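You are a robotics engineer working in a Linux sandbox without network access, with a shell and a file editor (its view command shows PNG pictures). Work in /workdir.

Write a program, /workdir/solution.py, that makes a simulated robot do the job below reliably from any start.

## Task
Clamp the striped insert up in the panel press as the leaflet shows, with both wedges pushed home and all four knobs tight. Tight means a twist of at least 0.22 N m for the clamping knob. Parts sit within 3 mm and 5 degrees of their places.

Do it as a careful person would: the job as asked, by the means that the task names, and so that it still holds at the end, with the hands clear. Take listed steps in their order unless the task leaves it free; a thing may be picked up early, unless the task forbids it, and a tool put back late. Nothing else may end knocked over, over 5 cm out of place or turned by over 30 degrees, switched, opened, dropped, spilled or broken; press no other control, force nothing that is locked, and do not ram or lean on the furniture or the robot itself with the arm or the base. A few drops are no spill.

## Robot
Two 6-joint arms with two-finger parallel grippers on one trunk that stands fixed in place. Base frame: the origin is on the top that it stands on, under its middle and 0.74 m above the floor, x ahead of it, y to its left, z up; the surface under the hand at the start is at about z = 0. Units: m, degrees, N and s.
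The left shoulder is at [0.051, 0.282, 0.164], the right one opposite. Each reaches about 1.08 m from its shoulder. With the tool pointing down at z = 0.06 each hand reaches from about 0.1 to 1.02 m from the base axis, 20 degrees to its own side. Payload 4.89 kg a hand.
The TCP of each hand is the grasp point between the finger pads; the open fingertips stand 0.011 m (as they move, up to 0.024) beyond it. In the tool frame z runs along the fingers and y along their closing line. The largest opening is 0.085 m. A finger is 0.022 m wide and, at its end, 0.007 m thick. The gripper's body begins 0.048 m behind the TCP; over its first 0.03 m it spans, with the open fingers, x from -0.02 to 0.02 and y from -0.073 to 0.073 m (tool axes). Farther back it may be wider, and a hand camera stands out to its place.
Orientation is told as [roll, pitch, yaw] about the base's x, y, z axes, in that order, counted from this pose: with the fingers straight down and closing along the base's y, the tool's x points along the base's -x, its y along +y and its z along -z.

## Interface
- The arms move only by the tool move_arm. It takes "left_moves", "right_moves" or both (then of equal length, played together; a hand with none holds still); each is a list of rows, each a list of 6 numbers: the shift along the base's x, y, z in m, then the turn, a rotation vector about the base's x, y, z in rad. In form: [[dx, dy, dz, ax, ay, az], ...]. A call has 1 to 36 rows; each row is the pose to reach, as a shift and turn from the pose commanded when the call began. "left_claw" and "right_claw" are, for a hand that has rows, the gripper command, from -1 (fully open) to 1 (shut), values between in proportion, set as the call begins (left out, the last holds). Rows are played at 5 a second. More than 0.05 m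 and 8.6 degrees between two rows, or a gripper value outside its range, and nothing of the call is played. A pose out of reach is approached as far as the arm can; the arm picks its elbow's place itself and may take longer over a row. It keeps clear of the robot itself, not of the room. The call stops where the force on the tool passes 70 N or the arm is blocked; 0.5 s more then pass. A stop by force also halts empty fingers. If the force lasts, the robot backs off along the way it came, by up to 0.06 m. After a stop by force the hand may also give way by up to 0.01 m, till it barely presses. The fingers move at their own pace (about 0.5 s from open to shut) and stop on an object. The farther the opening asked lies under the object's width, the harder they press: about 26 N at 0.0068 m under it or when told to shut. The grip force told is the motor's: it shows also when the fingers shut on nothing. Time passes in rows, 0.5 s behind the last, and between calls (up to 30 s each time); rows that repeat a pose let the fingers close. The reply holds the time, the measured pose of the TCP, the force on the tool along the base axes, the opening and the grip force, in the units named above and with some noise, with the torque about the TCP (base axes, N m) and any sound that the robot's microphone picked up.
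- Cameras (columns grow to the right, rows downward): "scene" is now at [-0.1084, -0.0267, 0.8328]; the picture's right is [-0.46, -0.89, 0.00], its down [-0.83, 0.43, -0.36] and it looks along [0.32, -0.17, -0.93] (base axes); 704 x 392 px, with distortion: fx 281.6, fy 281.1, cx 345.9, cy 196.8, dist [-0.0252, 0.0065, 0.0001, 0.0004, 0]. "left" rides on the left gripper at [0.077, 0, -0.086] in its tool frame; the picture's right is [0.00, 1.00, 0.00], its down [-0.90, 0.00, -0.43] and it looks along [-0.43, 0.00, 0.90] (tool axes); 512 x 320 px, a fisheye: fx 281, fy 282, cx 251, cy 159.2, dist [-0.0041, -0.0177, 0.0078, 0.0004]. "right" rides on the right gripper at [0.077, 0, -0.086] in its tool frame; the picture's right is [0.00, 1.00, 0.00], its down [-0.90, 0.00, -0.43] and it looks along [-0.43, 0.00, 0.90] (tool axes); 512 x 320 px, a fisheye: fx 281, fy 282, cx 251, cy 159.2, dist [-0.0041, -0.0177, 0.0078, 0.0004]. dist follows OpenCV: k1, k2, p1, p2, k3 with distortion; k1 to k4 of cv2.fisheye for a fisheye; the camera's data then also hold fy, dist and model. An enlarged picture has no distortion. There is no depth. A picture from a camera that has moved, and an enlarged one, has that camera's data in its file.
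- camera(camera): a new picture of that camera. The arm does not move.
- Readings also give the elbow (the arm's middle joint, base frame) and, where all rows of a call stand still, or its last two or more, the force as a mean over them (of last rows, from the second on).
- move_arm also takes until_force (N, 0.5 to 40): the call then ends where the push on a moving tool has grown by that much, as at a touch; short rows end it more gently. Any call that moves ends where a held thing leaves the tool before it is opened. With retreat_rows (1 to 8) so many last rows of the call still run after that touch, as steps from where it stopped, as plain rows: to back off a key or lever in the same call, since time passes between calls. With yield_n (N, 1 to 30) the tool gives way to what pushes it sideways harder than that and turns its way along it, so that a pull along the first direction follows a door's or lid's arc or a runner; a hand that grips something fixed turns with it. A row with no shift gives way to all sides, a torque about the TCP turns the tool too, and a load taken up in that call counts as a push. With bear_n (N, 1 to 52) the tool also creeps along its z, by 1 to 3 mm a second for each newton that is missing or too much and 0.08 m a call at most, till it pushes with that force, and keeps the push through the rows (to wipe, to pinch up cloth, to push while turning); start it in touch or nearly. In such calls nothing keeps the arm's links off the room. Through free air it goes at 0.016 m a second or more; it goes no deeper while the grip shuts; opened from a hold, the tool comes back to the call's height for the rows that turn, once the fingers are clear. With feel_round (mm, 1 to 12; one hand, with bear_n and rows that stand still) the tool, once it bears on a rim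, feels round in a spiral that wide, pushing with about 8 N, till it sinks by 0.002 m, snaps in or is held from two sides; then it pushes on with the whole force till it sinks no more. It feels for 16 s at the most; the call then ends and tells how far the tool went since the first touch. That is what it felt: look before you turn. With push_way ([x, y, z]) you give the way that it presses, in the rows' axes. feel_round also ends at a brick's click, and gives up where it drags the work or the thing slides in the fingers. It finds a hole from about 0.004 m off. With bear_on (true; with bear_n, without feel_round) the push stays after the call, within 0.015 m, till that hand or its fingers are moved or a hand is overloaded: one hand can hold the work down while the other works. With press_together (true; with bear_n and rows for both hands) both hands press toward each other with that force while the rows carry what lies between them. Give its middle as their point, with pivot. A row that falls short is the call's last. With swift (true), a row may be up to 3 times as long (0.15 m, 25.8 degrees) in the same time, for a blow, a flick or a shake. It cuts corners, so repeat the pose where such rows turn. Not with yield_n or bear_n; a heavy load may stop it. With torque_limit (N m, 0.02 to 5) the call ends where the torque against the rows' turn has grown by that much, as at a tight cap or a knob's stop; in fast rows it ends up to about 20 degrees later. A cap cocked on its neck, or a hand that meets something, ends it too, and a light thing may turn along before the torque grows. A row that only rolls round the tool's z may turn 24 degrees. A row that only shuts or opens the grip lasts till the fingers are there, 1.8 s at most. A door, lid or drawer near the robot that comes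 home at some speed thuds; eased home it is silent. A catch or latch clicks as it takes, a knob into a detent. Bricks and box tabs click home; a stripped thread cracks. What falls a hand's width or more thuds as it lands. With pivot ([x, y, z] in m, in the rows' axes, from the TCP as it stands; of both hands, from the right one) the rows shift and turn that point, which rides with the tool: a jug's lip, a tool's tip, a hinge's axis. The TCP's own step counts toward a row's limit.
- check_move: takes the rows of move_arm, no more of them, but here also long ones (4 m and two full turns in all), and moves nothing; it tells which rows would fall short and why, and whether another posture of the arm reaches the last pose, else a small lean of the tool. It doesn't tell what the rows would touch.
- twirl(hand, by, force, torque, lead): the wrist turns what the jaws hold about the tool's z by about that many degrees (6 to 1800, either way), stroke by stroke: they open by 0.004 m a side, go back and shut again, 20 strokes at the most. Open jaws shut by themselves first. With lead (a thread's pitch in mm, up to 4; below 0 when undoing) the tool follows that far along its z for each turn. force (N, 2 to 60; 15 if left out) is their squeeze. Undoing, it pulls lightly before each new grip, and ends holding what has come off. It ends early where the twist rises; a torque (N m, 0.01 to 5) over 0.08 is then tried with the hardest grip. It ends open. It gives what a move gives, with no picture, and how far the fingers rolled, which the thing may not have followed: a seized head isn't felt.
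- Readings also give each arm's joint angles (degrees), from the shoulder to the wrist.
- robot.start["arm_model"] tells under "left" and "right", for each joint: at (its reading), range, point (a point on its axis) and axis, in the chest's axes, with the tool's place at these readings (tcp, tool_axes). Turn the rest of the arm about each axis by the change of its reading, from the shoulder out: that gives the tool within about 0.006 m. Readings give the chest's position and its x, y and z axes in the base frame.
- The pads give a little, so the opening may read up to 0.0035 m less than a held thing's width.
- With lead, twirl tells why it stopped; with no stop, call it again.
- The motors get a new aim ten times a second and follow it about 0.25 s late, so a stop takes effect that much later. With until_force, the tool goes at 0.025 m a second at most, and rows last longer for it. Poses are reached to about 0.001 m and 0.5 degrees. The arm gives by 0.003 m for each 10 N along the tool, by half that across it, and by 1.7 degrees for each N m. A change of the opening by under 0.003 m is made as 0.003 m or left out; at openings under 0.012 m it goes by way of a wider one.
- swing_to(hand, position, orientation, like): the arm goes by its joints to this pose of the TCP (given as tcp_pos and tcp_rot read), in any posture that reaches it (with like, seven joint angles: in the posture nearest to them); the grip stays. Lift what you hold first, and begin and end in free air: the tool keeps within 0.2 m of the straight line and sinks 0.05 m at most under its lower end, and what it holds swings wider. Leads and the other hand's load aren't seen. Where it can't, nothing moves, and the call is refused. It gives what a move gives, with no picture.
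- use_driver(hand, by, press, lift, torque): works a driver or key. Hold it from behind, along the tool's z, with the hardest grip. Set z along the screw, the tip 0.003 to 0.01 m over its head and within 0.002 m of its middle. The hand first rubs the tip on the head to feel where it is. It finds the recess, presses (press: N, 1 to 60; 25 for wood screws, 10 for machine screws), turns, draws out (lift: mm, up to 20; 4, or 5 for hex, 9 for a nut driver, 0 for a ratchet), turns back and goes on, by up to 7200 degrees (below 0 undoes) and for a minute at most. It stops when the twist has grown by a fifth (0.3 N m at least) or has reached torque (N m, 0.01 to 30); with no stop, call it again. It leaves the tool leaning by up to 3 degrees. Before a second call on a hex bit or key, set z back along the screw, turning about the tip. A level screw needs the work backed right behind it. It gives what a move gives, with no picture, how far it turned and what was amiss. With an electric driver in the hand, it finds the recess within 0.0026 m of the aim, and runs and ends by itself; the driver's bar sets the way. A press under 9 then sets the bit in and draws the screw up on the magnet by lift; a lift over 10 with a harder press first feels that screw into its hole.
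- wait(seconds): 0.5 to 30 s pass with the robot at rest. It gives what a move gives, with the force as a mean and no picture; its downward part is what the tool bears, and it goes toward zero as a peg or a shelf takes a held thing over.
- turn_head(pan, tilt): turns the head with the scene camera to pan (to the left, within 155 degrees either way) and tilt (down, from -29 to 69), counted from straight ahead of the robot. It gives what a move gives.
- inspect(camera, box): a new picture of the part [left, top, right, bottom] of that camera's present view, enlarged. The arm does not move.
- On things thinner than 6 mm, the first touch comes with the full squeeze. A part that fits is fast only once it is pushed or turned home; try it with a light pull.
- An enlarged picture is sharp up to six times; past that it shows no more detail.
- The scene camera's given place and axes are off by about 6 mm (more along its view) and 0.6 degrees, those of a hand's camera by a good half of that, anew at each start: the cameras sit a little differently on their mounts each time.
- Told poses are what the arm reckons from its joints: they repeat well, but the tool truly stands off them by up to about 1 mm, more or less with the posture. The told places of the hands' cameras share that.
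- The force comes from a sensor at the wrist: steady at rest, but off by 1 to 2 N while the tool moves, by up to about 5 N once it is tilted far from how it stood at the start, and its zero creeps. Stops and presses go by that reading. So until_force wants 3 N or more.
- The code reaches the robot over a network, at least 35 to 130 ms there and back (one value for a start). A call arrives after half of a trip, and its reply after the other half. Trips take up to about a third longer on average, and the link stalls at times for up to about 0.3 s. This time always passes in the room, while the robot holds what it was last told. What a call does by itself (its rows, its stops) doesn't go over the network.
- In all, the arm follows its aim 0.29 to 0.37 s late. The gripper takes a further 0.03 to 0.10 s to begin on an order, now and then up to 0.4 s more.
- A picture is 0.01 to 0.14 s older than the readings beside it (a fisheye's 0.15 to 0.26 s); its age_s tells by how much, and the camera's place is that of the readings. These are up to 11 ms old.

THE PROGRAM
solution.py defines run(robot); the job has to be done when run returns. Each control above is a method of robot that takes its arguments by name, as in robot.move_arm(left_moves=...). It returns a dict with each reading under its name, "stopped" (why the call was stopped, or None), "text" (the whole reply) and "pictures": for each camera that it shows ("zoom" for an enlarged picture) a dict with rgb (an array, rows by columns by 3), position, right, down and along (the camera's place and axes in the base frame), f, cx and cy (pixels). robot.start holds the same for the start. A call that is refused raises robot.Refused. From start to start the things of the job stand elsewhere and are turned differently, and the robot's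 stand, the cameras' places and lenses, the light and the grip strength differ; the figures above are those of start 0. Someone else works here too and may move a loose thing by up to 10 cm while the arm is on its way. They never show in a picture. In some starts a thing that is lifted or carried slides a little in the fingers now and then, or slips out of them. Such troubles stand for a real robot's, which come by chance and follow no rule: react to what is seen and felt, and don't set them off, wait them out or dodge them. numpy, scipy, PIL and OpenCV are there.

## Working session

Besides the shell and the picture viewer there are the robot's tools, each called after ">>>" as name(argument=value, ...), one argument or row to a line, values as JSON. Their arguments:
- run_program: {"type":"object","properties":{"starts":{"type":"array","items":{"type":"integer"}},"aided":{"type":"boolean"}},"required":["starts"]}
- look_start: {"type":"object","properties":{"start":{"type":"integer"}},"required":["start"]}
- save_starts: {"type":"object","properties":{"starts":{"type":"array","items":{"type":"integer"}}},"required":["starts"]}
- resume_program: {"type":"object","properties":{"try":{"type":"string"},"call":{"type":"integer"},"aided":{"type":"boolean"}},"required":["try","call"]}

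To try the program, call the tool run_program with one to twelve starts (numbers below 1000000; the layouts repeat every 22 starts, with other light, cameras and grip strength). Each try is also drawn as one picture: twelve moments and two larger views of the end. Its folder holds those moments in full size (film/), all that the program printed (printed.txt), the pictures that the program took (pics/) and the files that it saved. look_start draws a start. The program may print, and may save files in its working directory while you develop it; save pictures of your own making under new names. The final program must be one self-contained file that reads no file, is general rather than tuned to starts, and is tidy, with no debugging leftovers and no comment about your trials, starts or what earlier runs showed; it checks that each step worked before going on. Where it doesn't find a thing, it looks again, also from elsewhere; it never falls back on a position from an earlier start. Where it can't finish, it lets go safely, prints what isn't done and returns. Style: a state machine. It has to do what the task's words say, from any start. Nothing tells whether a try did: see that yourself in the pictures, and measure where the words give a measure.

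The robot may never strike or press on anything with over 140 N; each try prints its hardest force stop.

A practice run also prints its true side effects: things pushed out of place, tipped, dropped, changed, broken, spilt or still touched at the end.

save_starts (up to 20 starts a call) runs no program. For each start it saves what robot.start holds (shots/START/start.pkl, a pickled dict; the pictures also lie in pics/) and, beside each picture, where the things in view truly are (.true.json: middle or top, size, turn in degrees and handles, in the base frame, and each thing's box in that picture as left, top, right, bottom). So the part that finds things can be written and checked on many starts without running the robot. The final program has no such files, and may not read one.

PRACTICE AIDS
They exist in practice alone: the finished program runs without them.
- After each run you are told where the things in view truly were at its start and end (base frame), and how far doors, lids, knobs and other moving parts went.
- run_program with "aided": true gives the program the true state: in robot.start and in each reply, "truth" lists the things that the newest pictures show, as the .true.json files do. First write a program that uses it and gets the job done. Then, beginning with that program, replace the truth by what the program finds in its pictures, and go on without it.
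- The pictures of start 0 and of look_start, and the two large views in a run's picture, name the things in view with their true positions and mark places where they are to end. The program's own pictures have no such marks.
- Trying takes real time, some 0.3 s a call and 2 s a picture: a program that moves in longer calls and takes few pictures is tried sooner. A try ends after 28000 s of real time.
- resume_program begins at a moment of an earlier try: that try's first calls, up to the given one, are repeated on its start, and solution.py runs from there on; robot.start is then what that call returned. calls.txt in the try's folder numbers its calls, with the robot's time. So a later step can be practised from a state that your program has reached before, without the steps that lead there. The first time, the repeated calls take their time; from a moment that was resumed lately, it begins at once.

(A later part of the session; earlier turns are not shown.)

```bash
cd /workdir && ls && wc -l src/*.py && cat src/0_head.py src/1_shapes.py src/2_arm.py
```

```text
build.sh
dev
mont.py
pics
resume.py
runs
shots
solution.py
src
src_v15
src_v17
start0
   69 src/0_head.py
  201 src/1_shapes.py
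  193 src/2_arm.py
  434 src/3_vision.py
  190 src/4_plan.py
  317 src/5_cell.py
  506 src/6_job.py
 1910 total
"""Load the panel press as its leaflet shows and clamp it up."""
import copy
import itertools
import math
from dataclasses import dataclass, field

import cv2
import numpy as np
from scipy import ndimage
from scipy.spatial.transform import Rotation

HANDS = ("left", "right")


class Trouble(Exception):
    """A step did not go as it should."""


def wrap(angle, period=360.0):
    return (angle + period / 2) % period - period / 2


def turn_z(yaw):
    c, s = math.cos(math.radians(yaw)), math.sin(math.radians(yaw))
    return np.array([[c, -s, 0.0], [s, c, 0.0], [0.0, 0.0, 1.0]])


def to_world(frame, points):
    """Points of a level frame (x, y, yaw), 2-D or 3-D, in the base frame."""
    points = np.asarray(points, float)
    n = points.shape[-1]
    return points @ turn_z(frame[2])[:n, :n].T + np.array([frame[0], frame[1], 0.0])[:n]


def to_local(frame, points):
    points = np.asarray(points, float)
    n = points.shape[-1]
    return (points - np.array([frame[0], frame[1], 0.0])[:n]) @ turn_z(frame[2])[:n, :n]


def compose(frame, inner):
    """A level frame that is given within another one, in the base frame."""
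    return np.array([*to_world(frame, inner[:2]), frame[2] + inner[2]])


def relative(frame, other):
    """A level frame as seen from another one."""
    return np.array([*to_local(frame, other[:2]), wrap(other[2] - frame[2])])


def inverse(frame):
    return relative(frame, np.zeros(3))


def level(pose):
    """The level frame of a pose (x, y, z, yaw)."""
    return np.array([pose[0], pose[1], pose[3]])


def pose_at(frame, z):
    return np.array([frame[0], frame[1], z, frame[2]])


def posed(state, points):
    """Points of a body at x, y, z, yaw, pitch and roll."""
    turn = Rotation.from_euler("ZYX", state[3:6], degrees=True).as_matrix()
    return points @ turn.T + state[:3]


# ---------------------------------------------------------------- shapes

def box(x0, x1, y0, y1):
    return np.array([(x0, y0), (x1, y0), (x1, y1), (x0, y1)], float)


def ring(radius, count, centre=(0.0, 0.0)):
    angles = np.arange(count) * 2 * np.pi / count
    return np.column_stack([np.cos(angles), np.sin(angles)]) * np.reshape(radius, (-1, 1)) + centre


def mirrored(outline):
    return (outline * [1, -1])[::-1]


def along_outline(outline, spacing):
    """Points on a counter-clockwise outline, and the outward normal at each."""
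    points, normals = [], []
    for a, b in zip(outline, np.roll(outline, -1, axis=0)):
        length = np.linalg.norm(b - a)
        count = max(1, round(length / spacing))
        points.append(a + np.outer((np.arange(count) + 0.5) / count, b - a))
        normals.append(np.tile([(b - a)[1] / length, (a - b)[0] / length], (count, 1)))
    return np.vstack(points), np.vstack(normals)


@dataclass
class Prism:
    """An upright convex body."""
    outline: np.ndarray
    foot: float
    top: float

    def placed(self, frame, lift=0.0):
        return Prism(to_world(frame, self.outline), self.foot + lift, self.top + lift)

    def hides(self, eye, points, margin=0.001):
        """Which of the points it covers, seen from the eye."""
        edges = np.roll(self.outline, -1, axis=0) - self.outline
        normals = np.column_stack([edges[:, 1], -edges[:, 0], 0 * edges[:, 0]])
        normals /= np.linalg.norm(normals, axis=1)[:, None]
        offsets = np.r_[(normals[:, :2] * self.outline).sum(1), self.top, -self.foot] + margin
        normals = np.vstack([normals, [0, 0, 1], [0, 0, -1]])
        rate = (points - eye) @ normals.T
        rate[abs(rate) < 1e-9] = 1e-9
        share = (offsets - normals @ eye) / rate
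        enter = np.where(rate < 0, share, 0).max(1)
        return enter < np.minimum(np.where(rate > 0, share, 1).min(1), 1)

    def roof(self):
        """Points on its top: close together on the rim, farther apart within."""
        middle = self.outline.mean(0)
        rim = along_outline(self.outline, 0.002)[0]
        count = math.ceil(np.linalg.norm(rim - middle, axis=1).min() / 0.007)
        rings = [middle + (rim[::3] - middle) * share for share in np.arange(count) / count]
        return np.insert(np.vstack([self.outline, rim, *rings]), 2, self.top, axis=1)


class Edges:
    """Points on the edges of a model, with normals that point out of the material.

    Where a side faces the eye, its lower edge shows and its upper one is a mere crease.
    A plain model has one colour throughout.
    """

    def __init__(self, plain=True):
        self.plain = plain
        self.points, self.normals = np.zeros((0, 3)), np.zeros((0, 3))
        self.lower, self.upper = np.zeros(0, bool), np.zeros(0, bool)

    def add(self, outline, top, foot=None, spacing=0.005):
        points, normals = along_outline(outline, spacing)
        for z, lower in ((top, False), (foot, True)):
            if z is not None:
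                self.points = np.vstack([self.points, np.insert(points, 2, z, axis=1)])
                self.normals = np.vstack([self.normals, np.insert(normals, 2, 0.0, axis=1)])
                self.lower = np.r_[self.lower, np.full(len(points), lower)]
                self.upper = np.r_[self.upper, np.full(len(points), foot is not None and not lower)]
        return self

    def keep(self, which):
        self.points, self.normals = self.points[which], self.normals[which]
        self.lower, self.upper = self.lower[which], self.upper[which]


@dataclass(eq=False)
class Kind:
    """A kind of part. Its frame lies in the middle of its underside, x along its length."""
    name: str
    count: int
    outline: np.ndarray
    height: float
    tint: tuple = None
    period: float = 180.0
    edges: Edges = field(default_factory=Edges)

    @property
    def length(self):
        return float(np.ptp(self.outline[:, 0]))

    @property
    def width(self):
        return float(np.ptp(self.outline[:, 1]))

    def span(self, x):
        """The width that fingers meet at this place along it."""
        return 0.015 + (x + 0.008) / 7 if self is WEDGE else self.width


def wooden(name, count, outline, height, tint, period=180.0):
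    """tint: log ratios of red to green, green to blue and green to the bench's green."""
    spacing = 0.002 if period == 360 else 0.003
    return Kind(name, count, outline, height, tint, period, Edges().add(outline, height, 0.0, spacing))


MAPLE = wooden("maple stave", 2, box(-0.085, 0.085, -0.017, 0.017), 0.014, (0.14, 0.23, 0.72))
PADAUK = wooden("padauk stave", 1, box(-0.085, 0.085, -0.017, 0.017), 0.014, (0.78, 0.25, -0.20))
WALNUT = wooden("walnut strip", 2, box(-0.085, 0.085, -0.007, 0.007), 0.014, (0.31, 0.20, -0.19))
BAR = wooden("pressure bar", 1, box(-0.085, 0.085, -0.010, 0.010), 0.012, (-0.42, -0.34, 0.14))
CAUL = wooden("caul", 2, box(-0.119, 0.119, -0.012, 0.012), 0.020, (0.28, 0.49, 0.55))
WEDGE = wooden("wedge", 2, np.array([(-0.035, -0.005), (0.035, -0.01), (0.035, 0.01), (-0.035, 0.005)]),
               0.012, (0.29, 0.51, 0.48), period=360.0)
WASHER = Kind("washer", 4, ring(0.012, 40), 0.003, period=1.0)
KNOB = Kind("knob", 4, ring(0.018, 12), 0.024, period=60.0)
KINDS = (MAPLE, PADAUK, WALNUT, BAR, CAUL, WEDGE, WASHER, KNOB)

STUD_X, STUD_Y, STUD_TOP = 0.104, 0.060, 0.0685
PLATE_TOP, FENCE_TOP, FENCE_X = 0.024, 0.035, 0.078
RAIL_TOP = 0.011
STAR = ring(0.0168 + 0.0015 * np.cos(np.arange(48) * np.pi / 4), 48)

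for _x in (-STUD_X, STUD_X):
    CAUL.edges.add(ring(0.005, 16, (_x, 0.0))[::-1], CAUL.height)
WASHER.edges.add(ring(0.01208, 40), WASHER.height).add(ring(0.00425, 24)[::-1], WASHER.height)
KNOB.edges.add(STAR, KNOB.height).add(ring(0.005, 48)[::-1], KNOB.height)

# The press. Its frame lies on the bench amid the four studs, x towards the back fence.
PLATE = box(-0.122, 0.124, -0.114, 0.114)
SIDE_FENCE = box(-0.066, 0.092, 0.086, 0.097)
BLOCK = np.array([(-0.118, 0.041), (-0.0837, 0.041), (-0.091, 0.092), (-0.118, 0.092)])
STUDS = [(x, y) for x in (STUD_X, -STUD_X) for y in (STUD_Y, -STUD_Y)]
PRESS_BODY = [Prism(PLATE, 0.0, PLATE_TOP),
              Prism(box(FENCE_X, 0.092, -0.097, 0.097), PLATE_TOP, FENCE_TOP),
              *(Prism(o, PLATE_TOP, FENCE_TOP) for o in (SIDE_FENCE, mirrored(SIDE_FENCE))),
              *(Prism(o, PLATE_TOP, 0.036) for o in (BLOCK, mirrored(BLOCK))),
              *(Prism(ring(0.0042, 8, stud), PLATE_TOP, STUD_TOP) for stud in STUDS)]
PRESS_EDGES = Edges(plain=False).add(PLATE, PLATE_TOP).add(
    np.array([(-0.066, -0.097), (0.092, -0.097), (0.092, 0.097), (-0.066, 0.097),
              (-0.066, 0.086), (FENCE_X, 0.086), (FENCE_X, -0.086), (-0.066, -0.086)]),
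    FENCE_TOP, PLATE_TOP, 0.004)
for _outline in (BLOCK, mirrored(BLOCK)):
    PRESS_EDGES.add(_outline, 0.036, PLATE_TOP, 0.003)
for _stud in STUDS:
    PRESS_EDGES.add(ring(0.0031, 12, _stud), STUD_TOP)

# The leaflet: an A3 card that leans back from its foot.
LEAFLET_WIDTH = 0.42
LEAFLET_SHADE = Prism(box(0.0, 0.6, -LEAFLET_WIDTH / 2, LEAFLET_WIDTH / 2), 0.0, 0.03)
LEAFLET_POINTS = np.array([(0.16 * share, y, 0.25 * share) for share in np.linspace(0, 1, 50)
                           for y in np.linspace(-LEAFLET_WIDTH / 2, LEAFLET_WIDTH / 2, 60)])

# The robot's camera post: its round foot, its bracket and its column.
POST = [Prism(ring(0.052, 12), 0.0, 0.02), Prism(box(-0.12, 0.073, -0.027, 0.027), 0.068, 0.107),
        Prism(box(-0.15, 0.038, -0.025, 0.025), 0.0, 0.6)]

# The wall and the window's sill and frame on it, counted from the bench's back edge behind the press.
WALL = [Prism(box(0.0, 0.01, -0.9, 0.9), 0.0, 1.0), Prism(box(-0.068, 0.0, 0.21, 0.9), 0.17, 0.225),
        Prism(box(-0.04, -0.03, 0.21, 0.9), 0.2, 1.0)]


@dataclass(eq=False)
class Part:
    """A part: the level frame (x, y, yaw) and the height of the middle of its underside, and its pitch and roll."""
    kind: Kind
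    frame: np.ndarray
    z: float = 0.0
    score: float = 0.0
    tilt: tuple = (0.0, 0.0)

    @property
    def body(self):
        outline = ring(self.kind.length / 2, 12) if self.kind.tint is None else self.kind.outline
        swing = abs(outline @ np.sin(np.radians(self.tilt))).max()
        return Prism(outline, -swing, self.kind.height + swing).placed(self.frame, self.z)

    @property
    def state(self):
        return np.array([self.frame[0], self.frame[1], self.z, self.frame[2], *self.tilt])

    @property
    def astray(self):
        """Whether it lies on something other than the bench or the rail."""
        return any(self.tilt) or self.z > RAIL_TOP + 0.001

    def placed(self, frame, lift=0.0):
        return Part(self.kind, compose(frame, self.frame), self.z + lift, self.score, self.tilt)

    def distance(self, point):
        return float(np.hypot(self.frame[0] - point[0], self.frame[1] - point[1]))


# ---------------------------------------------------------------- the arms

TOOL_DOWN = np.diag([-1.0, 1.0, -1.0])
FULL_OPENING = 0.085
ROLL_LIMIT = 168.0
WRIST_OFFSET = 0.134


def tip_length(opening):
    """How far the fingertips stand beyond the TCP at this opening."""
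    return math.sqrt(0.0575 ** 2 - (opening / 2 - 0.0057) ** 2) - 0.033


def hand_boxes(opening):
    """The hand in its level frame as boxes: x from, x to, |y| from, |y| to, underside over the TCP."""
    half, tip = opening / 2, -tip_length(opening)
    return np.array([(-0.011, 0.011, half, half + 0.007, tip),
                     (-0.011, 0.011, half, half + 0.013, tip + 0.007),
                     (-0.0195, 0.0195, half, half + 0.019, tip + 0.030),
                     (-0.0195, 0.0195, half, half + 0.032, tip + 0.040),
                     (-0.020, 0.020, 0.0, 0.060 + 0.3 * half, 0.048),
                     (-0.103, 0.056, 0.0, 0.020, 0.066),
                     (-0.041, 0.041, 0.0, 0.043, 0.078)])


class Arm:
    """One arm with its fingers straight down. A pose is (x, y, z, yaw)."""

    def __init__(self, robot, hand):
        self.robot, self.hand = robot, hand
        self.side = 1.0 if hand == "left" else -1.0
        start = robot.start
        self.base = (np.array(start["chest position"])
                     + np.array(start["arm_model"][hand]["point"][0]))[:2]
        self.reply = start
        self.parked = False
        self.resync()
        self.lens = picture = start["pictures"][hand]
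        self.eye = (picture["position"] - self.position) @ self.axes
        self.eye_axes = np.array([picture[name] for name in ("right", "down", "along")]) @ self.axes
        self.mount = np.zeros(6)
        self.press = None

    def read(self, name):
        return self.reply[f"{self.hand}_{name}"]

    @property
    def position(self):
        return np.array(self.read("tcp_pos"), float)

    @property
    def axes(self):
        return Rotation.from_euler("xyz", self.read("tcp_rot"), degrees=True).as_matrix() @ TOOL_DOWN

    @property
    def pose(self):
        return self.unwound([*self.position, self.read("tcp_rot")[2]])

    @property
    def width(self):
        return self.read("width")

    @property
    def force(self):
        return np.array(self.read("wrist_force"), float)

    def resync(self):
        """Take the measured pose for the commanded one."""
        roll, pitch, yaw = self.read("tcp_rot")
        self.aim, self.aim_tilt = self.pose, turn_z(yaw) @ np.radians([roll, pitch, 0.0])

    def settle(self):
        """In free air: make up for what the commanded pose has strayed from the measured one."""
        if np.linalg.norm(self.position - self.aim[:3]) > 0.001 or abs(np.array(self.read("tcp_rot")[:2])).max() > 0.45:
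            self.resync()

    def heading(self, point):
        """The way the arm faces, and how far it stretches, with the TCP over this point."""
        dx, dy = point[0] - self.base[0], point[1] - self.base[1]
        reach = math.sqrt(max(dx * dx + dy * dy - WRIST_OFFSET ** 2, 1e-6))
        angle = math.degrees(math.atan2(dy, dx) + self.side * math.atan2(WRIST_OFFSET, reach))
        return wrap(angle), reach

    def ceiling(self, point):
        """How high the TCP can rise over this point."""
        return math.sqrt(max(0.8 ** 2 - (self.heading(point)[1] - 0.1) ** 2, 0.0)) - 0.078

    def point_at(self, heading, reach):
        return to_world((*self.base, heading), [reach, -self.side * WRIST_OFFSET])

    def unwound(self, pose):
        """The same pose with the yaw that the wrist can come to without passing its stop."""
        heading = self.heading(pose)[0]
        return np.array([pose[0], pose[1], pose[2], heading + wrap(pose[3] - heading)])

    def roll(self, pose):
        return wrap(pose[3] - self.heading(pose)[0])

    def clear_of_itself(self, pose, boxes):
        """Whether these boxes of the hand and its load stay ahead of the arm's own shoulder."""
        corners = np.array([(x, sign * row[3]) for row in boxes for x in row[:2] for sign in (1, -1)])
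        heading, reach = self.heading(pose)
        return reach + to_world((0, 0, pose[3] - heading), corners)[:, 0].min() > 0.07

    def arc(self, start, end, count=24):
        """Poses from start to end that go round the arm's own base."""
        a, b = (np.array([*self.heading(p), p[2], self.roll(p)]) for p in (start, end))
        path = []
        for share in np.arange(1, count + 1) / count:
            heading, reach, z, roll = a + share * (b - a)
            path.append(np.array([*self.point_at(heading, reach), z, heading + roll]))
        return path

    def rows(self, path):
        rows = []
        for pose in path:
            turn = np.array([0.0, 0.0, math.radians(pose[3] - self.aim[3])])
            if abs(turn[2]) < 3.0:
                turn = (Rotation.from_rotvec(turn) * Rotation.from_rotvec(-self.aim_tilt)).as_rotvec()
            rows.append([float(v) for v in (*(np.asarray(pose[:3]) - self.aim[:3]), *turn)])
        return rows

    def spaced(self, path, step):
        """The path in even rows. step limits a row's length: one for all, or one for each leg."""
        path = np.array([self.aim, *path], float)
        moves = abs(np.diff(path, axis=0))
        length = np.linalg.norm(moves[:, :3], axis=1) + 0.0015 * moves[:, 3]
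        along = np.r_[0.0, np.cumsum(np.maximum(length / step, moves[:, 3] / 7.5) + 1e-9)]
        marks = np.linspace(0, along[-1], max(1, math.ceil(along[-1] - 1e-6)) + 1)[1:]
        return list(np.column_stack([np.interp(marks, along, column) for column in path.T]))

    def shortfall(self, path):
        """Why the arm could not follow this path, or None."""
        path = [*path[:-2][::max(1, math.ceil(len(path) / 30))], *path[-2:]]
        reply = self.robot.check_move(**{f"{self.hand}_moves": self.rows(path)})
        return reply.get(f"{self.hand} hand would fall short")

    def send(self, path, opening=None, **options):
        """One call of move_arm. True if it ran to its end."""
        if opening is not None:
            options[f"{self.hand}_claw"] = float(np.clip(1 - 2 * opening / FULL_OPENING, -1, 1))
        self.reply = self.robot.move_arm(**{f"{self.hand}_moves": self.rows(path)}, **options)
        self.aim, self.aim_tilt = np.array(path[-1], float), np.zeros(3)
        done = not self.reply["stopped"] and np.linalg.norm(self.position - self.aim[:3]) < 0.012
        if not done or "bear_n" in options:
            self.resync()
        return done

    def follow(self, path, step=0.045, hold=0, **options):
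        path = self.spaced(path, step)
        path += [path[-1]] * hold
        while path:
            count = 1
            while count < min(36, len(path)) and abs(path[count][3] - self.aim[3]) < 165:
                count += 1
            if not self.send(path[:count], **options):
                return False
            path = path[count:]
        return True

    def line(self, pose, **options):
        return self.follow([self.unwound(pose)], **options)

    def screw(self, angle, rate, lead=0.0, **options):
        """Roll clockwise by this angle, rate degrees a row, sinking by the lead for each turn."""
        count = math.ceil(abs(angle) / rate)
        change = np.array([0.0, 0.0, -lead / 360, -1.0]) * angle / count
        return self.send([self.aim + change * (row + 1) for row in range(count)], **options)

    def wait(self, seconds=0.5):
        self.reply = self.robot.wait(seconds=seconds)

    def raised(self, heading, reach):
        """A pose high over everything; the heading is counted outward."""
        return np.array([*self.point_at(self.side * heading, reach), 0.38, self.side * heading])

    def look(self, points):
        """An enlarged picture from the hand's camera that takes in these points."""
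        local = ((points - self.position) @ self.axes - self.eye) @ self.eye_axes.T
        off = np.hypot(local[:, 0], local[:, 1]) + 1e-9
        pixels = self.lens["f"] * local[:, :2] * (np.arctan2(off, local[:, 2]) / off)[:, None]
        pixels += self.lens["cx"], self.lens["cy"]
        size = np.array(self.lens["rgb"].shape[1::-1])
        low, high = np.clip(pixels.min(0), 0, size - 80), np.clip(pixels.max(0), 0, size)
        corners = [int(v) for v in (*low, *np.maximum(high, low + 80))]
        picture = self.robot.inspect(camera=self.hand, box=corners)["pictures"]["zoom"]
        fingers = [Prism(flip(box(*row[:4])), row[4], 0.078).placed(level(self.pose), self.position[2])
                   for row in hand_boxes(self.width)[:5] for flip in (np.array, mirrored)]
        axes = np.array([picture[name] for name in ("right", "down", "along")])
        eye = self.position + self.eye @ self.eye_axes.T @ axes
        return View({**picture, "position": eye}, self.mount, fingers)
```

```bash
cd /workdir && cat src/3_vision.py
```

```text
# ---------------------------------------------------------------- pictures

class View:
    """An enlarged picture. mount (shift in m, turn in degrees) corrects the camera's told place."""

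    def __init__(self, picture, mount=np.zeros(6), cover=()):
        self.rgb = np.asarray(picture["rgb"], np.float32)
        self.told_eye = np.array(picture["position"], float)
        self.told_axes = np.array([picture[name] for name in ("right", "down", "along")], float)
        self.focus = picture["f"]
        self.middle = np.array([picture["cx"], picture["cy"]], float)
        self.size = np.array(self.rgb.shape[1::-1])
        self.mount = np.array(mount, float)
        self.cover = list(cover)
        self.logs = np.log(cv2.GaussianBlur(self.rgb, (0, 0), 0.7) + 20)

    @property
    def eye(self):
        return self.told_eye + self.mount[:3] @ self.told_axes

    def within(self, frame, z=0.0, cover=()):
        """The same view told in a level frame at this height, with more things that cover."""
        view = copy.copy(self)
        view.told_eye = to_local(frame, self.told_eye) - [0, 0, z]
        view.told_axes = self.told_axes @ turn_z(frame[2])
        view.cover = [prism.placed(inverse(frame), -z) for prism in (*self.cover, *cover)]
        return view

    def project(self, points, mount=None):
        mount = self.mount if mount is None else mount
        local = (points - self.told_eye) @ self.told_axes.T - mount[:3]
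        local = local @ Rotation.from_rotvec(mount[3:], degrees=True).as_matrix().T
        return self.middle + self.focus * local[..., :2] / np.maximum(local[..., 2:], 1e-3)

    def shows(self, points, cover=(), border=4):
        pixels = self.project(points)
        seen = ((pixels > border) & (pixels < self.size - 1 - border)).all(-1)
        for prism in (*self.cover, *cover):
            seen[seen] = ~prism.hides(self.eye, points[seen])
        return seen

    def sample(self, image, pixels):
        pixels = np.clip(pixels, -9, 2000).astype(np.float32)
        return cv2.remap(image, pixels[..., 0], pixels[..., 1], cv2.INTER_LINEAR,
                         borderMode=cv2.BORDER_REPLICATE)


class EdgeProbe:
    """Colour steps across a model's edges in one view, and how they move with the unknowns."""

    def __init__(self, view, edges, state, spread, cover, least_reach):
        points = posed(state, edges.points)
        normals = posed(state, edges.points + edges.normals) - points
        facing = ((view.eye - points) * normals).sum(1) / np.linalg.norm(view.eye - points, axis=1)
        keep = view.shows(points, cover) & (~edges.lower | (facing > 0.012))
        model, normals = edges.points[keep], normals[keep]
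        self.count, self.crease = len(model), (edges.upper & (facing > 0.012))[keep]
        self.end = np.rint(0.55 * edges.normals[keep, 0])
        if not self.count:
            return
        pixels = view.project(points[keep], state[6:])
        tangent = view.project(points[keep] + 1e-4 * np.cross([0, 0, 1], normals), state[6:]) - pixels
        tangent /= np.linalg.norm(tangent, axis=1)[:, None]
        across = tangent[:, ::-1] * [-1, 1]
        self.rates = np.zeros((self.count, 12))
        for k in np.flatnonzero(spread):
            moved = state + 1e-5 * np.eye(12)[k]
            self.rates[:, k] = ((view.project(posed(moved, model), moved[6:]) - pixels) * across).sum(1) / 1e-5
        reach = min(90.0, least_reach + 1.5 * np.linalg.norm(self.rates * spread, axis=1).max())
        self.half = math.ceil(2 * reach)
        offsets = np.arange(-self.half, self.half + 1) / 2
        line = pixels[:, None] + offsets[:, None] * across[:, None]
        profile = sum(view.sample(view.logs, line + t * tangent[:, None]) for t in (-1.5, 0, 1.5)) / 3
        self.steps = np.linalg.norm(ndimage.gaussian_filter1d(profile, 1.6, axis=1, order=1), axis=2) * 2
        self.fitting = 1.0
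        if edges.plain:
            within = view.project(points[keep] - 0.003 * normals, state[6:])
            colour = np.median(view.sample(view.logs, within[None])[0], axis=0)
            off = view.sample(view.logs, line - 2.5 * across[:, None]) - colour
            light = off.mean(2)
            self.fitting = 1 / (1 + ((off - light[..., None]) ** 2).sum(2) / 0.09 ** 2 + (light / 0.8) ** 2)

    def merit(self, changes, blur):
        """How well each of these changes of the unknowns lays the edges on steps."""
        steps = ndimage.gaussian_filter1d(np.minimum(self.steps, 0.08) * self.fitting, max(2 * blur, 0.5), axis=1)
        index = np.clip(np.rint(2 * changes @ self.rates.T).astype(int) + self.half, 0, 2 * self.half)
        return steps[np.arange(self.count), index].sum(1)

    def nearest(self):
        """Offset to the step that goes with each point, and whether there is one."""
        steps = self.steps * np.sqrt(self.fitting)
        offsets = np.arange(1 - self.half, self.half) / 2
        peaks = (steps[:, 1:-1] >= steps[:, :-2]) & (steps[:, 1:-1] > steps[:, 2:])
        best = (peaks * steps[:, 1:-1] / (1 + (offsets / 1.5) ** 2)).argmax(1)
        a, b, c = (steps[np.arange(self.count), best + k] for k in range(3))
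        found = (b > 0.018) & (b >= a) & (b > c) & (~self.crease | (abs(offsets[best]) < 1.2))
        return offsets[best] + 0.25 * (a - c) / np.minimum(a - 2 * b + c, -1e-6) * found, found


@dataclass
class Fit:
    """support is the share of the count edge points in sight that were met; ends is that of the worse end."""
    state: np.ndarray
    mount: np.ndarray
    support: float
    ends: float
    count: int

    @property
    def frame(self):
        return self.state[[0, 1, 3]]

    def holds(self, support=0.6, count=30):
        return self.support >= support and self.count >= count

    def part(self, kind):
        """The part that was fitted; its score tells how much of it is there."""
        in_sight = min(1.0, 3.5 * self.count / len(kind.edges.points))
        score = (0.7 * self.support + 0.3 * self.ends) * in_sight
        return Part(kind, self.frame, self.state[2], score, tuple(self.state[4:]))


def fit_edges(views, edges, state, spread, cover=(), mount_spread=np.zeros(6), search=True):
    """Lay a model's edges on the pictures: a random search within the spread, then least squares."""
    spread = np.r_[spread, mount_spread].astype(float)
    first = np.r_[state, views[0].mount].astype(float)
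    state, free = first.copy(), spread > 0
    chance = np.random.default_rng(0)

    def probes(share, least_reach):
        made = (EdgeProbe(view, edges, state, spread * share, cover, least_reach) for view in views)
        return [probe for probe in made if probe.count]

    for share in (1.0, 0.6, 0.35, 0.2, 0.1) if search else ():
        changes = chance.normal(size=(2500, 12)) * spread * share
        changes[0] = 0
        found = probes(share, 4)
        if found:
            blur = np.median(np.linalg.norm(found[0].rates * spread * share, axis=1)) / 4
            state = state + changes[sum(probe.merit(changes, blur) for probe in found).argmax()]
    support, ends, count = 0.0, 0.0, 0
    for scale in (2.0, 1.5, 1.0, 0.7, 0.7):
        found = probes(1e-3, 2.5 + scale)
        if not found:
            break
        rates = np.vstack([probe.rates for probe in found])[:, free] * spread[free]
        offsets, valid = (np.concatenate(x) for x in zip(*(probe.nearest() for probe in found)))
        change, strayed = np.zeros(free.sum()), (state - first)[free] / spread[free]
        for _ in range(4):
            weights = 0.5 * valid / (1 + ((offsets - rates @ change) / scale) ** 2) ** 2
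            change = np.linalg.solve((rates.T * weights) @ rates + np.eye(len(change)),
                                     rates.T @ (weights * offsets) - strayed)
        state[free] += change * spread[free]
        met = valid & (abs(offsets - rates @ change) < 1.3)
        counted = met | ~np.concatenate([probe.crease for probe in found])
        end = np.concatenate([probe.end for probe in found]) * counted
        count = int(counted.sum())
        support = met.sum() / max(count, 1)
        ends = min((met[end == way].mean() for way in (1, -1) if (end == way).sum() > 2), default=0.5)
    return Fit(state[:6], state[6:], support, ends, count)


class Plan:
    """The bench from above, put together from views, on a grid that runs along the base's x and y."""

    def __init__(self, views, low, high, cell, z=0.013, cover=()):
        self.low, self.cell = np.array(low, float), cell
        axes = [np.arange(a, b, cell) for a, b in zip(low, high)]
        self.xy = np.stack(np.meshgrid(*axes, indexing="ij"), -1)
        points = np.insert(self.xy, 2, z, axis=2)
        shape = self.xy.shape[:2]
        self.rgb, self.bench = np.ones((*shape, 3), np.float32), np.ones((*shape, 3), np.float32)
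        best = np.zeros(shape)
        for view in views:
            pixels = view.project(points)
            seen = view.shows(points.reshape(-1, 3), cover, border=2).reshape(shape)
            if seen.sum() < 200:
                continue
            rgb = view.sample(cv2.GaussianBlur(view.rgb, (0, 0), 0.7), pixels) + 4
            depth = np.minimum(pixels, view.size - pixels).min(-1) * seen
            take = depth > best
            self.rgb[take], self.bench[take], best[take] = rgb[take], self.bench_colour(rgb[seen]), depth[take]
        self.known = best > 0

    @staticmethod
    def bench_colour(colours):
        """The commonest grey that is neither white nor black."""
        grey = colours[(colours.max(1) < 1.3 * colours.min(1)) & (colours[:, 1] > 45) & (colours[:, 1] < 235)]
        if len(grey) < 50:
            return np.median(colours, axis=0)
        shade = np.percentile(grey[:, 1], 25)
        return np.median(grey[abs(np.log(grey[:, 1] / shade)) < 0.25], axis=0)

    @staticmethod
    def tints(rgb):
        logs = np.log(rgb)
        return np.stack([logs[..., 0] - logs[..., 1], logs[..., 1] - logs[..., 2], logs[..., 1]], -1)

    @property
    def tint(self):
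        return self.tints(self.rgb) - self.tints(self.bench)

    @property
    def white(self):
        tint = self.tint
        return ((tint[..., 2] > 0.25) & (abs(tint[..., :2]).max(-1) < 0.17) & self.known).astype(np.float32)

    def match(self, values, layers, yaws):
        """The best score and level frame of a pattern that is painted in layers (outline, value)."""
        half = math.ceil(np.linalg.norm(layers[0][0], axis=1).max() / self.cell)
        best = (-np.inf, None)
        for yaw in yaws:
            pattern = np.zeros((2 * half + 1, 2 * half + 1), np.float32)
            for outline, value in layers:
                corners = to_world((0, 0, yaw), outline)[:, ::-1] / self.cell + half
                cv2.fillPoly(pattern, [np.rint(corners * 16).astype(np.int32)], value, shift=4)
            pattern[pattern != 0] -= pattern[pattern != 0].mean()
            score = cv2.filter2D(values, -1, 2 * pattern / abs(pattern).sum(), borderType=cv2.BORDER_CONSTANT)
            cell = np.unravel_index(score.argmax(), score.shape)
            if score[cell] > best[0]:
                best = (score[cell], np.array([*self.xy[cell], yaw]))
        return best

    def likeness(self, tint):
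        """From -0.5 to 0.5: how much each cell has this tint, in any light; 0 where unseen."""
        red_green, green_blue, green = tint
        seen, miss = self.tints(self.rgb), np.inf
        slack = np.array([0.04 + 0.17 * abs(red_green), 0.035 + 0.15 * abs(green_blue) + 0.04 * abs(red_green), 0.17])
        for light in (-0.3, -0.1, 0.12):
            gain = np.exp(np.array([green + red_green, green, green - green_blue]) + light)
            expected = self.tints(np.minimum(self.bench * gain.astype(np.float32), 259))
            miss = np.minimum(miss, (((seen - expected) / slack) ** 2).sum(-1))
        return ((1 / (1 + (miss / 5) ** 2) - 0.5) * self.known).astype(np.float32)

    def peaks(self, score, least, apart, count):
        """The cells of the highest scores, some way apart."""
        score, found = score.copy(), []
        while len(found) < count and score.max() > least:
            cell = np.unravel_index(score.argmax(), score.shape)
            found.append(cell)
            score[np.linalg.norm(self.xy - self.xy[cell], axis=-1) < apart] = -np.inf
        return found

    def rectangles(self, values, length, width, yaws):
        """For each cell: how well a rectangle there stands out from its four sides, and its yaw."""
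        rows, columns = values.shape
        side = int(np.hypot(rows, columns)) | 1
        long, wide, band = (max(1, round(v / self.cell)) | 1 for v in (length, width, 0.005))
        gap = round(0.002 / self.cell)
        best, best_yaw = np.full(values.shape, -1, np.float32), np.zeros(values.shape)
        for yaw in yaws:
            turn = cv2.getRotationMatrix2D(((columns - 1) / 2, (rows - 1) / 2), -yaw, 1)
            turn[:, 2] += (side - columns) / 2, (side - rows) / 2
            image = cv2.warpAffine(values, turn, (side, side))
            flank, end = cv2.blur(image, (band, long)), cv2.blur(image, (wide, band))
            out, ahead = (wide + band) // 2 + gap, (long + band) // 2 + gap
            flanks = [np.roll(flank, s * out, axis=1) for s in (1, -1)]
            ends = [np.roll(end, s * ahead, axis=0) for s in (1, -1)]
            inner = cv2.blur(image, (wide, long))
            score = inner - 0.5 * np.maximum(flanks[0] + flanks[1], ends[0] + ends[1])
            score = np.where(inner > 0, 0.7 * score + 0.6 * inner, -1)
            score = cv2.warpAffine(score, turn, (columns, rows), flags=cv2.WARP_INVERSE_MAP | cv2.INTER_LINEAR)
            better = score > best
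            best[better], best_yaw[better] = score[better], yaw
        return best, best_yaw

    def band_mean(self, values, inner, outer):
        half = math.ceil(outer / self.cell)
        radius = np.hypot(*np.mgrid[-half:half + 1, -half:half + 1]) * self.cell
        kernel = ((radius >= inner) & (radius <= outer)).astype(np.float32)
        return cv2.filter2D(values.astype(np.float32), -1, kernel / kernel.sum())

    def roundness(self, radius):
        """For each cell: the share of a circle round it on which the colour steps along the radius."""
        logs = cv2.GaussianBlur(np.log(self.rgb + 16), (0, 0), 0.7)
        slopes = [np.gradient(logs, axis=k) for k in (0, 1)]
        valid = ndimage.binary_erosion(self.known, iterations=2)
        total = np.zeros(self.known.shape, np.float32)
        for c, s in ring(1.0, 16):
            radial = np.linalg.norm(c * slopes[0] + s * slopes[1], axis=2)
            sideways = np.linalg.norm(c * slopes[1] - s * slopes[0], axis=2)
            step = (np.clip((radial - sideways) / 0.08, 0, 1) * valid).astype(np.float32)
            shift = np.float32([[1, 0, -s * radius / self.cell], [0, 1, -c * radius / self.cell]])
            total += cv2.warpAffine(step, shift, total.shape[::-1])
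        return total / 16


def sharpest(views, part):
    """The view that shows most of the part."""
    points = posed(part.state, part.kind.edges.points)
    return max(views, key=lambda view: view.shows(points).mean() + 1e-5 * view.focus)


def turns_of(part):
    """The states that a rough sight of the part leaves open."""
    return [part.state + [0, 0, 0, turn, 0, 0] for turn in {WEDGE: (0, 180), KNOB: (0, 20, 40)}.get(part.kind, (0,))]


def refine(views, part, cover=(), slack=0.003):
    """The part as its edges place it, at the same height and tilt."""
    turn = {WASHER: 0.0, KNOB: 12.0, WEDGE: 4.0}.get(part.kind, 1.5)
    fits = [fit_edges(views, part.kind.edges, state, [slack, slack, 0, turn, 0, 0], cover) for state in turns_of(part)]
    return max(fits, key=lambda fit: fit.support).part(part.kind)


def guess_parts(views, kind, low, high, cover, z, ease=0.0):
    """Rough places at which the bench, seen from above, looks like a part of this kind."""
    if kind.tint is not None:
        plan = Plan(views, low, high, 0.002, z + kind.height - 0.001, cover)
        width, step = (0.015, 10) if kind is WEDGE else (kind.width, 3)
        score, yaws = plan.rectangles(plan.likeness(kind.tint), kind.length, width, np.arange(0, 180, step))
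        return [Part(kind, np.array([*plan.xy[cell], yaws[cell]]), z, score[cell])
                for cell in plan.peaks(score, 0.4 - ease, 0.015, kind.count + 5)]
    plan = Plan(views, low, high, 0.001, z + kind.height, cover)
    if kind is WASHER:
        score = 0.6 * plan.roundness(0.012) + 0.4 * plan.roundness(0.00425)
    else:
        plain = (plan.tint[..., 2] < 0.15) & (abs(plan.tint[..., :2]).max(-1) < 0.13) & plan.known
        score = plan.roundness(0.005) * plan.band_mean(plain, 0.008, 0.014) ** 2
    return [Part(kind, np.array([*plan.xy[cell], 0.0]), z, score[cell])
            for cell in plan.peaks(score, 0.55 - ease, 0.02, kind.count + 2)]


def distinct(found, before=()):
    """The best of the findings that claim a spot, unless one from before has it."""
    parts = []
    for part in sorted(found, key=lambda p: -p.score):
        if not any(overlap(part, other) for other in (*before, *parts)):
            parts.append(part)
    return parts


def find_parts(views, kinds, low, high, cover, z=None):
    """The likely parts of these kinds that lie level between two corners of the bench."""
    parts = []
    for kind in kinds:
        found = []
        taken = [other.body for other in parts if other.kind is CAUL]
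        for guess in guess_parts(views, kind, low, high, [*cover, *taken], RAIL_TOP * (kind is WASHER) if z is None else z):
            part = refine([sharpest(views, guess)], guess, cover)
            if part.score > (0.35 if kind is KNOB else 0.5) and part.distance(guess.frame) < 0.015:
                part.score = (part.score + guess.score) / 2
                found.append(part)
        parts += distinct(found, parts)
    return parts


def find_strays(views, kind, low, high, cover):
    """The parts of this kind at any height and tilt, from views that are some way apart."""
    guesses = [guess for z in (0.0, 0.012, PLATE_TOP, 0.038, 0.058)
               for guess in guess_parts(views[:1], kind, low, high, cover, z, ease=0.2)]
    turn, pitch, roll = {WASHER: (0, 20, 20), KNOB: (12, 10, 10), WEDGE: (6, 10, 8)}.get(kind, (2, 6, 7))
    found = []
    for guess in sorted(guesses, key=lambda p: -p.score)[:16]:
        for state in turns_of(guess):
            fit = fit_edges(views, kind.edges, state, [0.003, 0.003, 0.006, turn, pitch, roll], cover)
            if fit.support > 0.35:
                fit = fit_edges(views, kind.edges, fit.state, [0.002, 0.001, 0.003, turn / 3, pitch / 2, roll], cover)
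                found.append(fit.part(kind))
    return [part for part in found if part.score > 0.7 and part.z > -0.005]


def end_guesses(view, load):
    """Where along the hand the load may be, by the first step of colour on the way out to its near end."""
    kind, top = load.kind, load.z + load.kind.height
    along = np.arange(-0.016, -0.125, -0.0002)
    lanes = np.array([-0.009, -0.008, 0.008, 0.009]) if kind is CAUL else np.linspace(-0.002, 0.002, 4)
    lines = np.array([[(x, load.frame[1] + y, top) for x in along] for y in lanes])
    colours = view.sample(view.logs, view.project(lines)).mean(0)
    steps = np.flatnonzero(np.linalg.norm(colours[8:] - colours[:-8], axis=1) > 0.16)
    if not len(steps):
        return []
    upper = along[steps[0] + 7]
    lower = upper + max(0.0, upper - view.eye[0]) * kind.height / (view.eye[2] - top)
    return [end + kind.length / 2 for end in {upper, lower}]


def fit_held(view, load, slack):
    """The part in the hand, from a view told in the hand's level frame; None if it doesn't show there.

    Of fits that are about as good the one that strays least is taken. An end that was measured
    before keeps its place unless it has clearly slid, since the fence's edge may lie right behind it.
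    """
    kind, state = load.kind, load.state
    turn = {WASHER: 0.0, KNOB: 8.0, WEDGE: 3.0}.get(kind, 0.7)
    if kind.tint is None or (kind is WEDGE and abs(wrap(state[3])) > 90):
        tries = [(state, [x, 0.0006, z, turn, pitch, 0])
                 for x, z, pitch in ((0.001, 0.0003, 0.0), (slack, 0.5 * slack, 0.0), (slack, 0.5 * slack, 8.0))]
    else:
        tries = [([x, *state[1:]], [0.0002, 0.0006, z, turn, pitch, 0])
                 for z, pitch in ((0.0007, 0.7), (0.003, 3.0)) for x in (state[0], *end_guesses(view, load))]
    fits = [fit_edges([view], kind.edges, start, spread) for start, spread in tries]
    most = max(fit.support * fit.count for fit in fits)
    fit = next(fit for fit in fits if fit.support * fit.count >= (0.9 if kind.tint is None else 0.97) * most)
    if kind.length == BAR.length and load.score > 0 and abs(fit.state[0] - state[0]) < 0.001:
        fit.state[0] = state[0]
    return fit.part(kind) if fit.holds(0.5 if kind.tint is None else 0.7, 20) else None


def overlap(one, other):
    """Whether two findings claim much of the same spot."""
    a, b = (np.float32(1000 * part.body.outline) for part in (one, other))
    return cv2.intersectConvexConvex(a, b)[0] > 0.3 * min(cv2.contourArea(a), cv2.contourArea(b))


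def find_press(views):
    """The fit of the press, found as a white plate with the fence and the blocks on it, or None."""
    plan = Plan(views, (-0.05, -0.45), (0.7, 0.45), 0.003, FENCE_TOP - 0.005)
    layers = [(PLATE * 1.15, -1.0), (PLATE, 1.0), *((prism.outline, -3.0) for prism in PRESS_BODY[1:6])]
    x, y, yaw = plan.match(plan.white, layers, range(-180, 180, 3))[1]
    fit = fit_edges(views, PRESS_EDGES, [x, y, 0, yaw, 0, 0], [0.004, 0.004, 0.007, 1.5, 0, 0])
    return fit if fit.holds(0.55, 200) else None


def find_leaflet(views, press):
    """The level frame in the middle of the leaflet's foot, x to its back, or None."""
    plan = Plan([view.within(press) for view in views], (0.13, -0.55), (0.42, 0.55), 0.003, 0.0)
    half = LEAFLET_WIDTH / 2
    layers = [(box(-0.008, 0.06, -half - 0.06, half + 0.06), -1.0), (box(0.0, 0.06, -half, half), 1.0)]
    score, frame = plan.match(plan.white, layers, range(-30, 31, 2))
    foot = Edges(plain=False).add(box(0.0, 0.1, -half, half), 0.0)
    foot.keep(foot.normals[:, 0] < -0.5)
    frame = compose(press, frame)
    fit = fit_edges([view.within(frame) for view in views], foot, np.zeros(6), [0.003, 0, 0, 1.0, 0, 0])
    return compose(frame, fit.frame) if score > 0.45 else None


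def find_back_edge(views, press):
    """How far behind the press the bench's wooden edge runs; a wall may rise from there."""
    plan = Plan([view.within(press) for view in views], (0.26, -0.6), (0.7, 0.6), 0.003, 0.0)
    wooden_share = (plan.tint[..., :2].sum(-1) > 0.3).mean(1)
    return plan.xy[wooden_share.argmax() if wooden_share.max() > 0.3 else -1, 0, 0]
```

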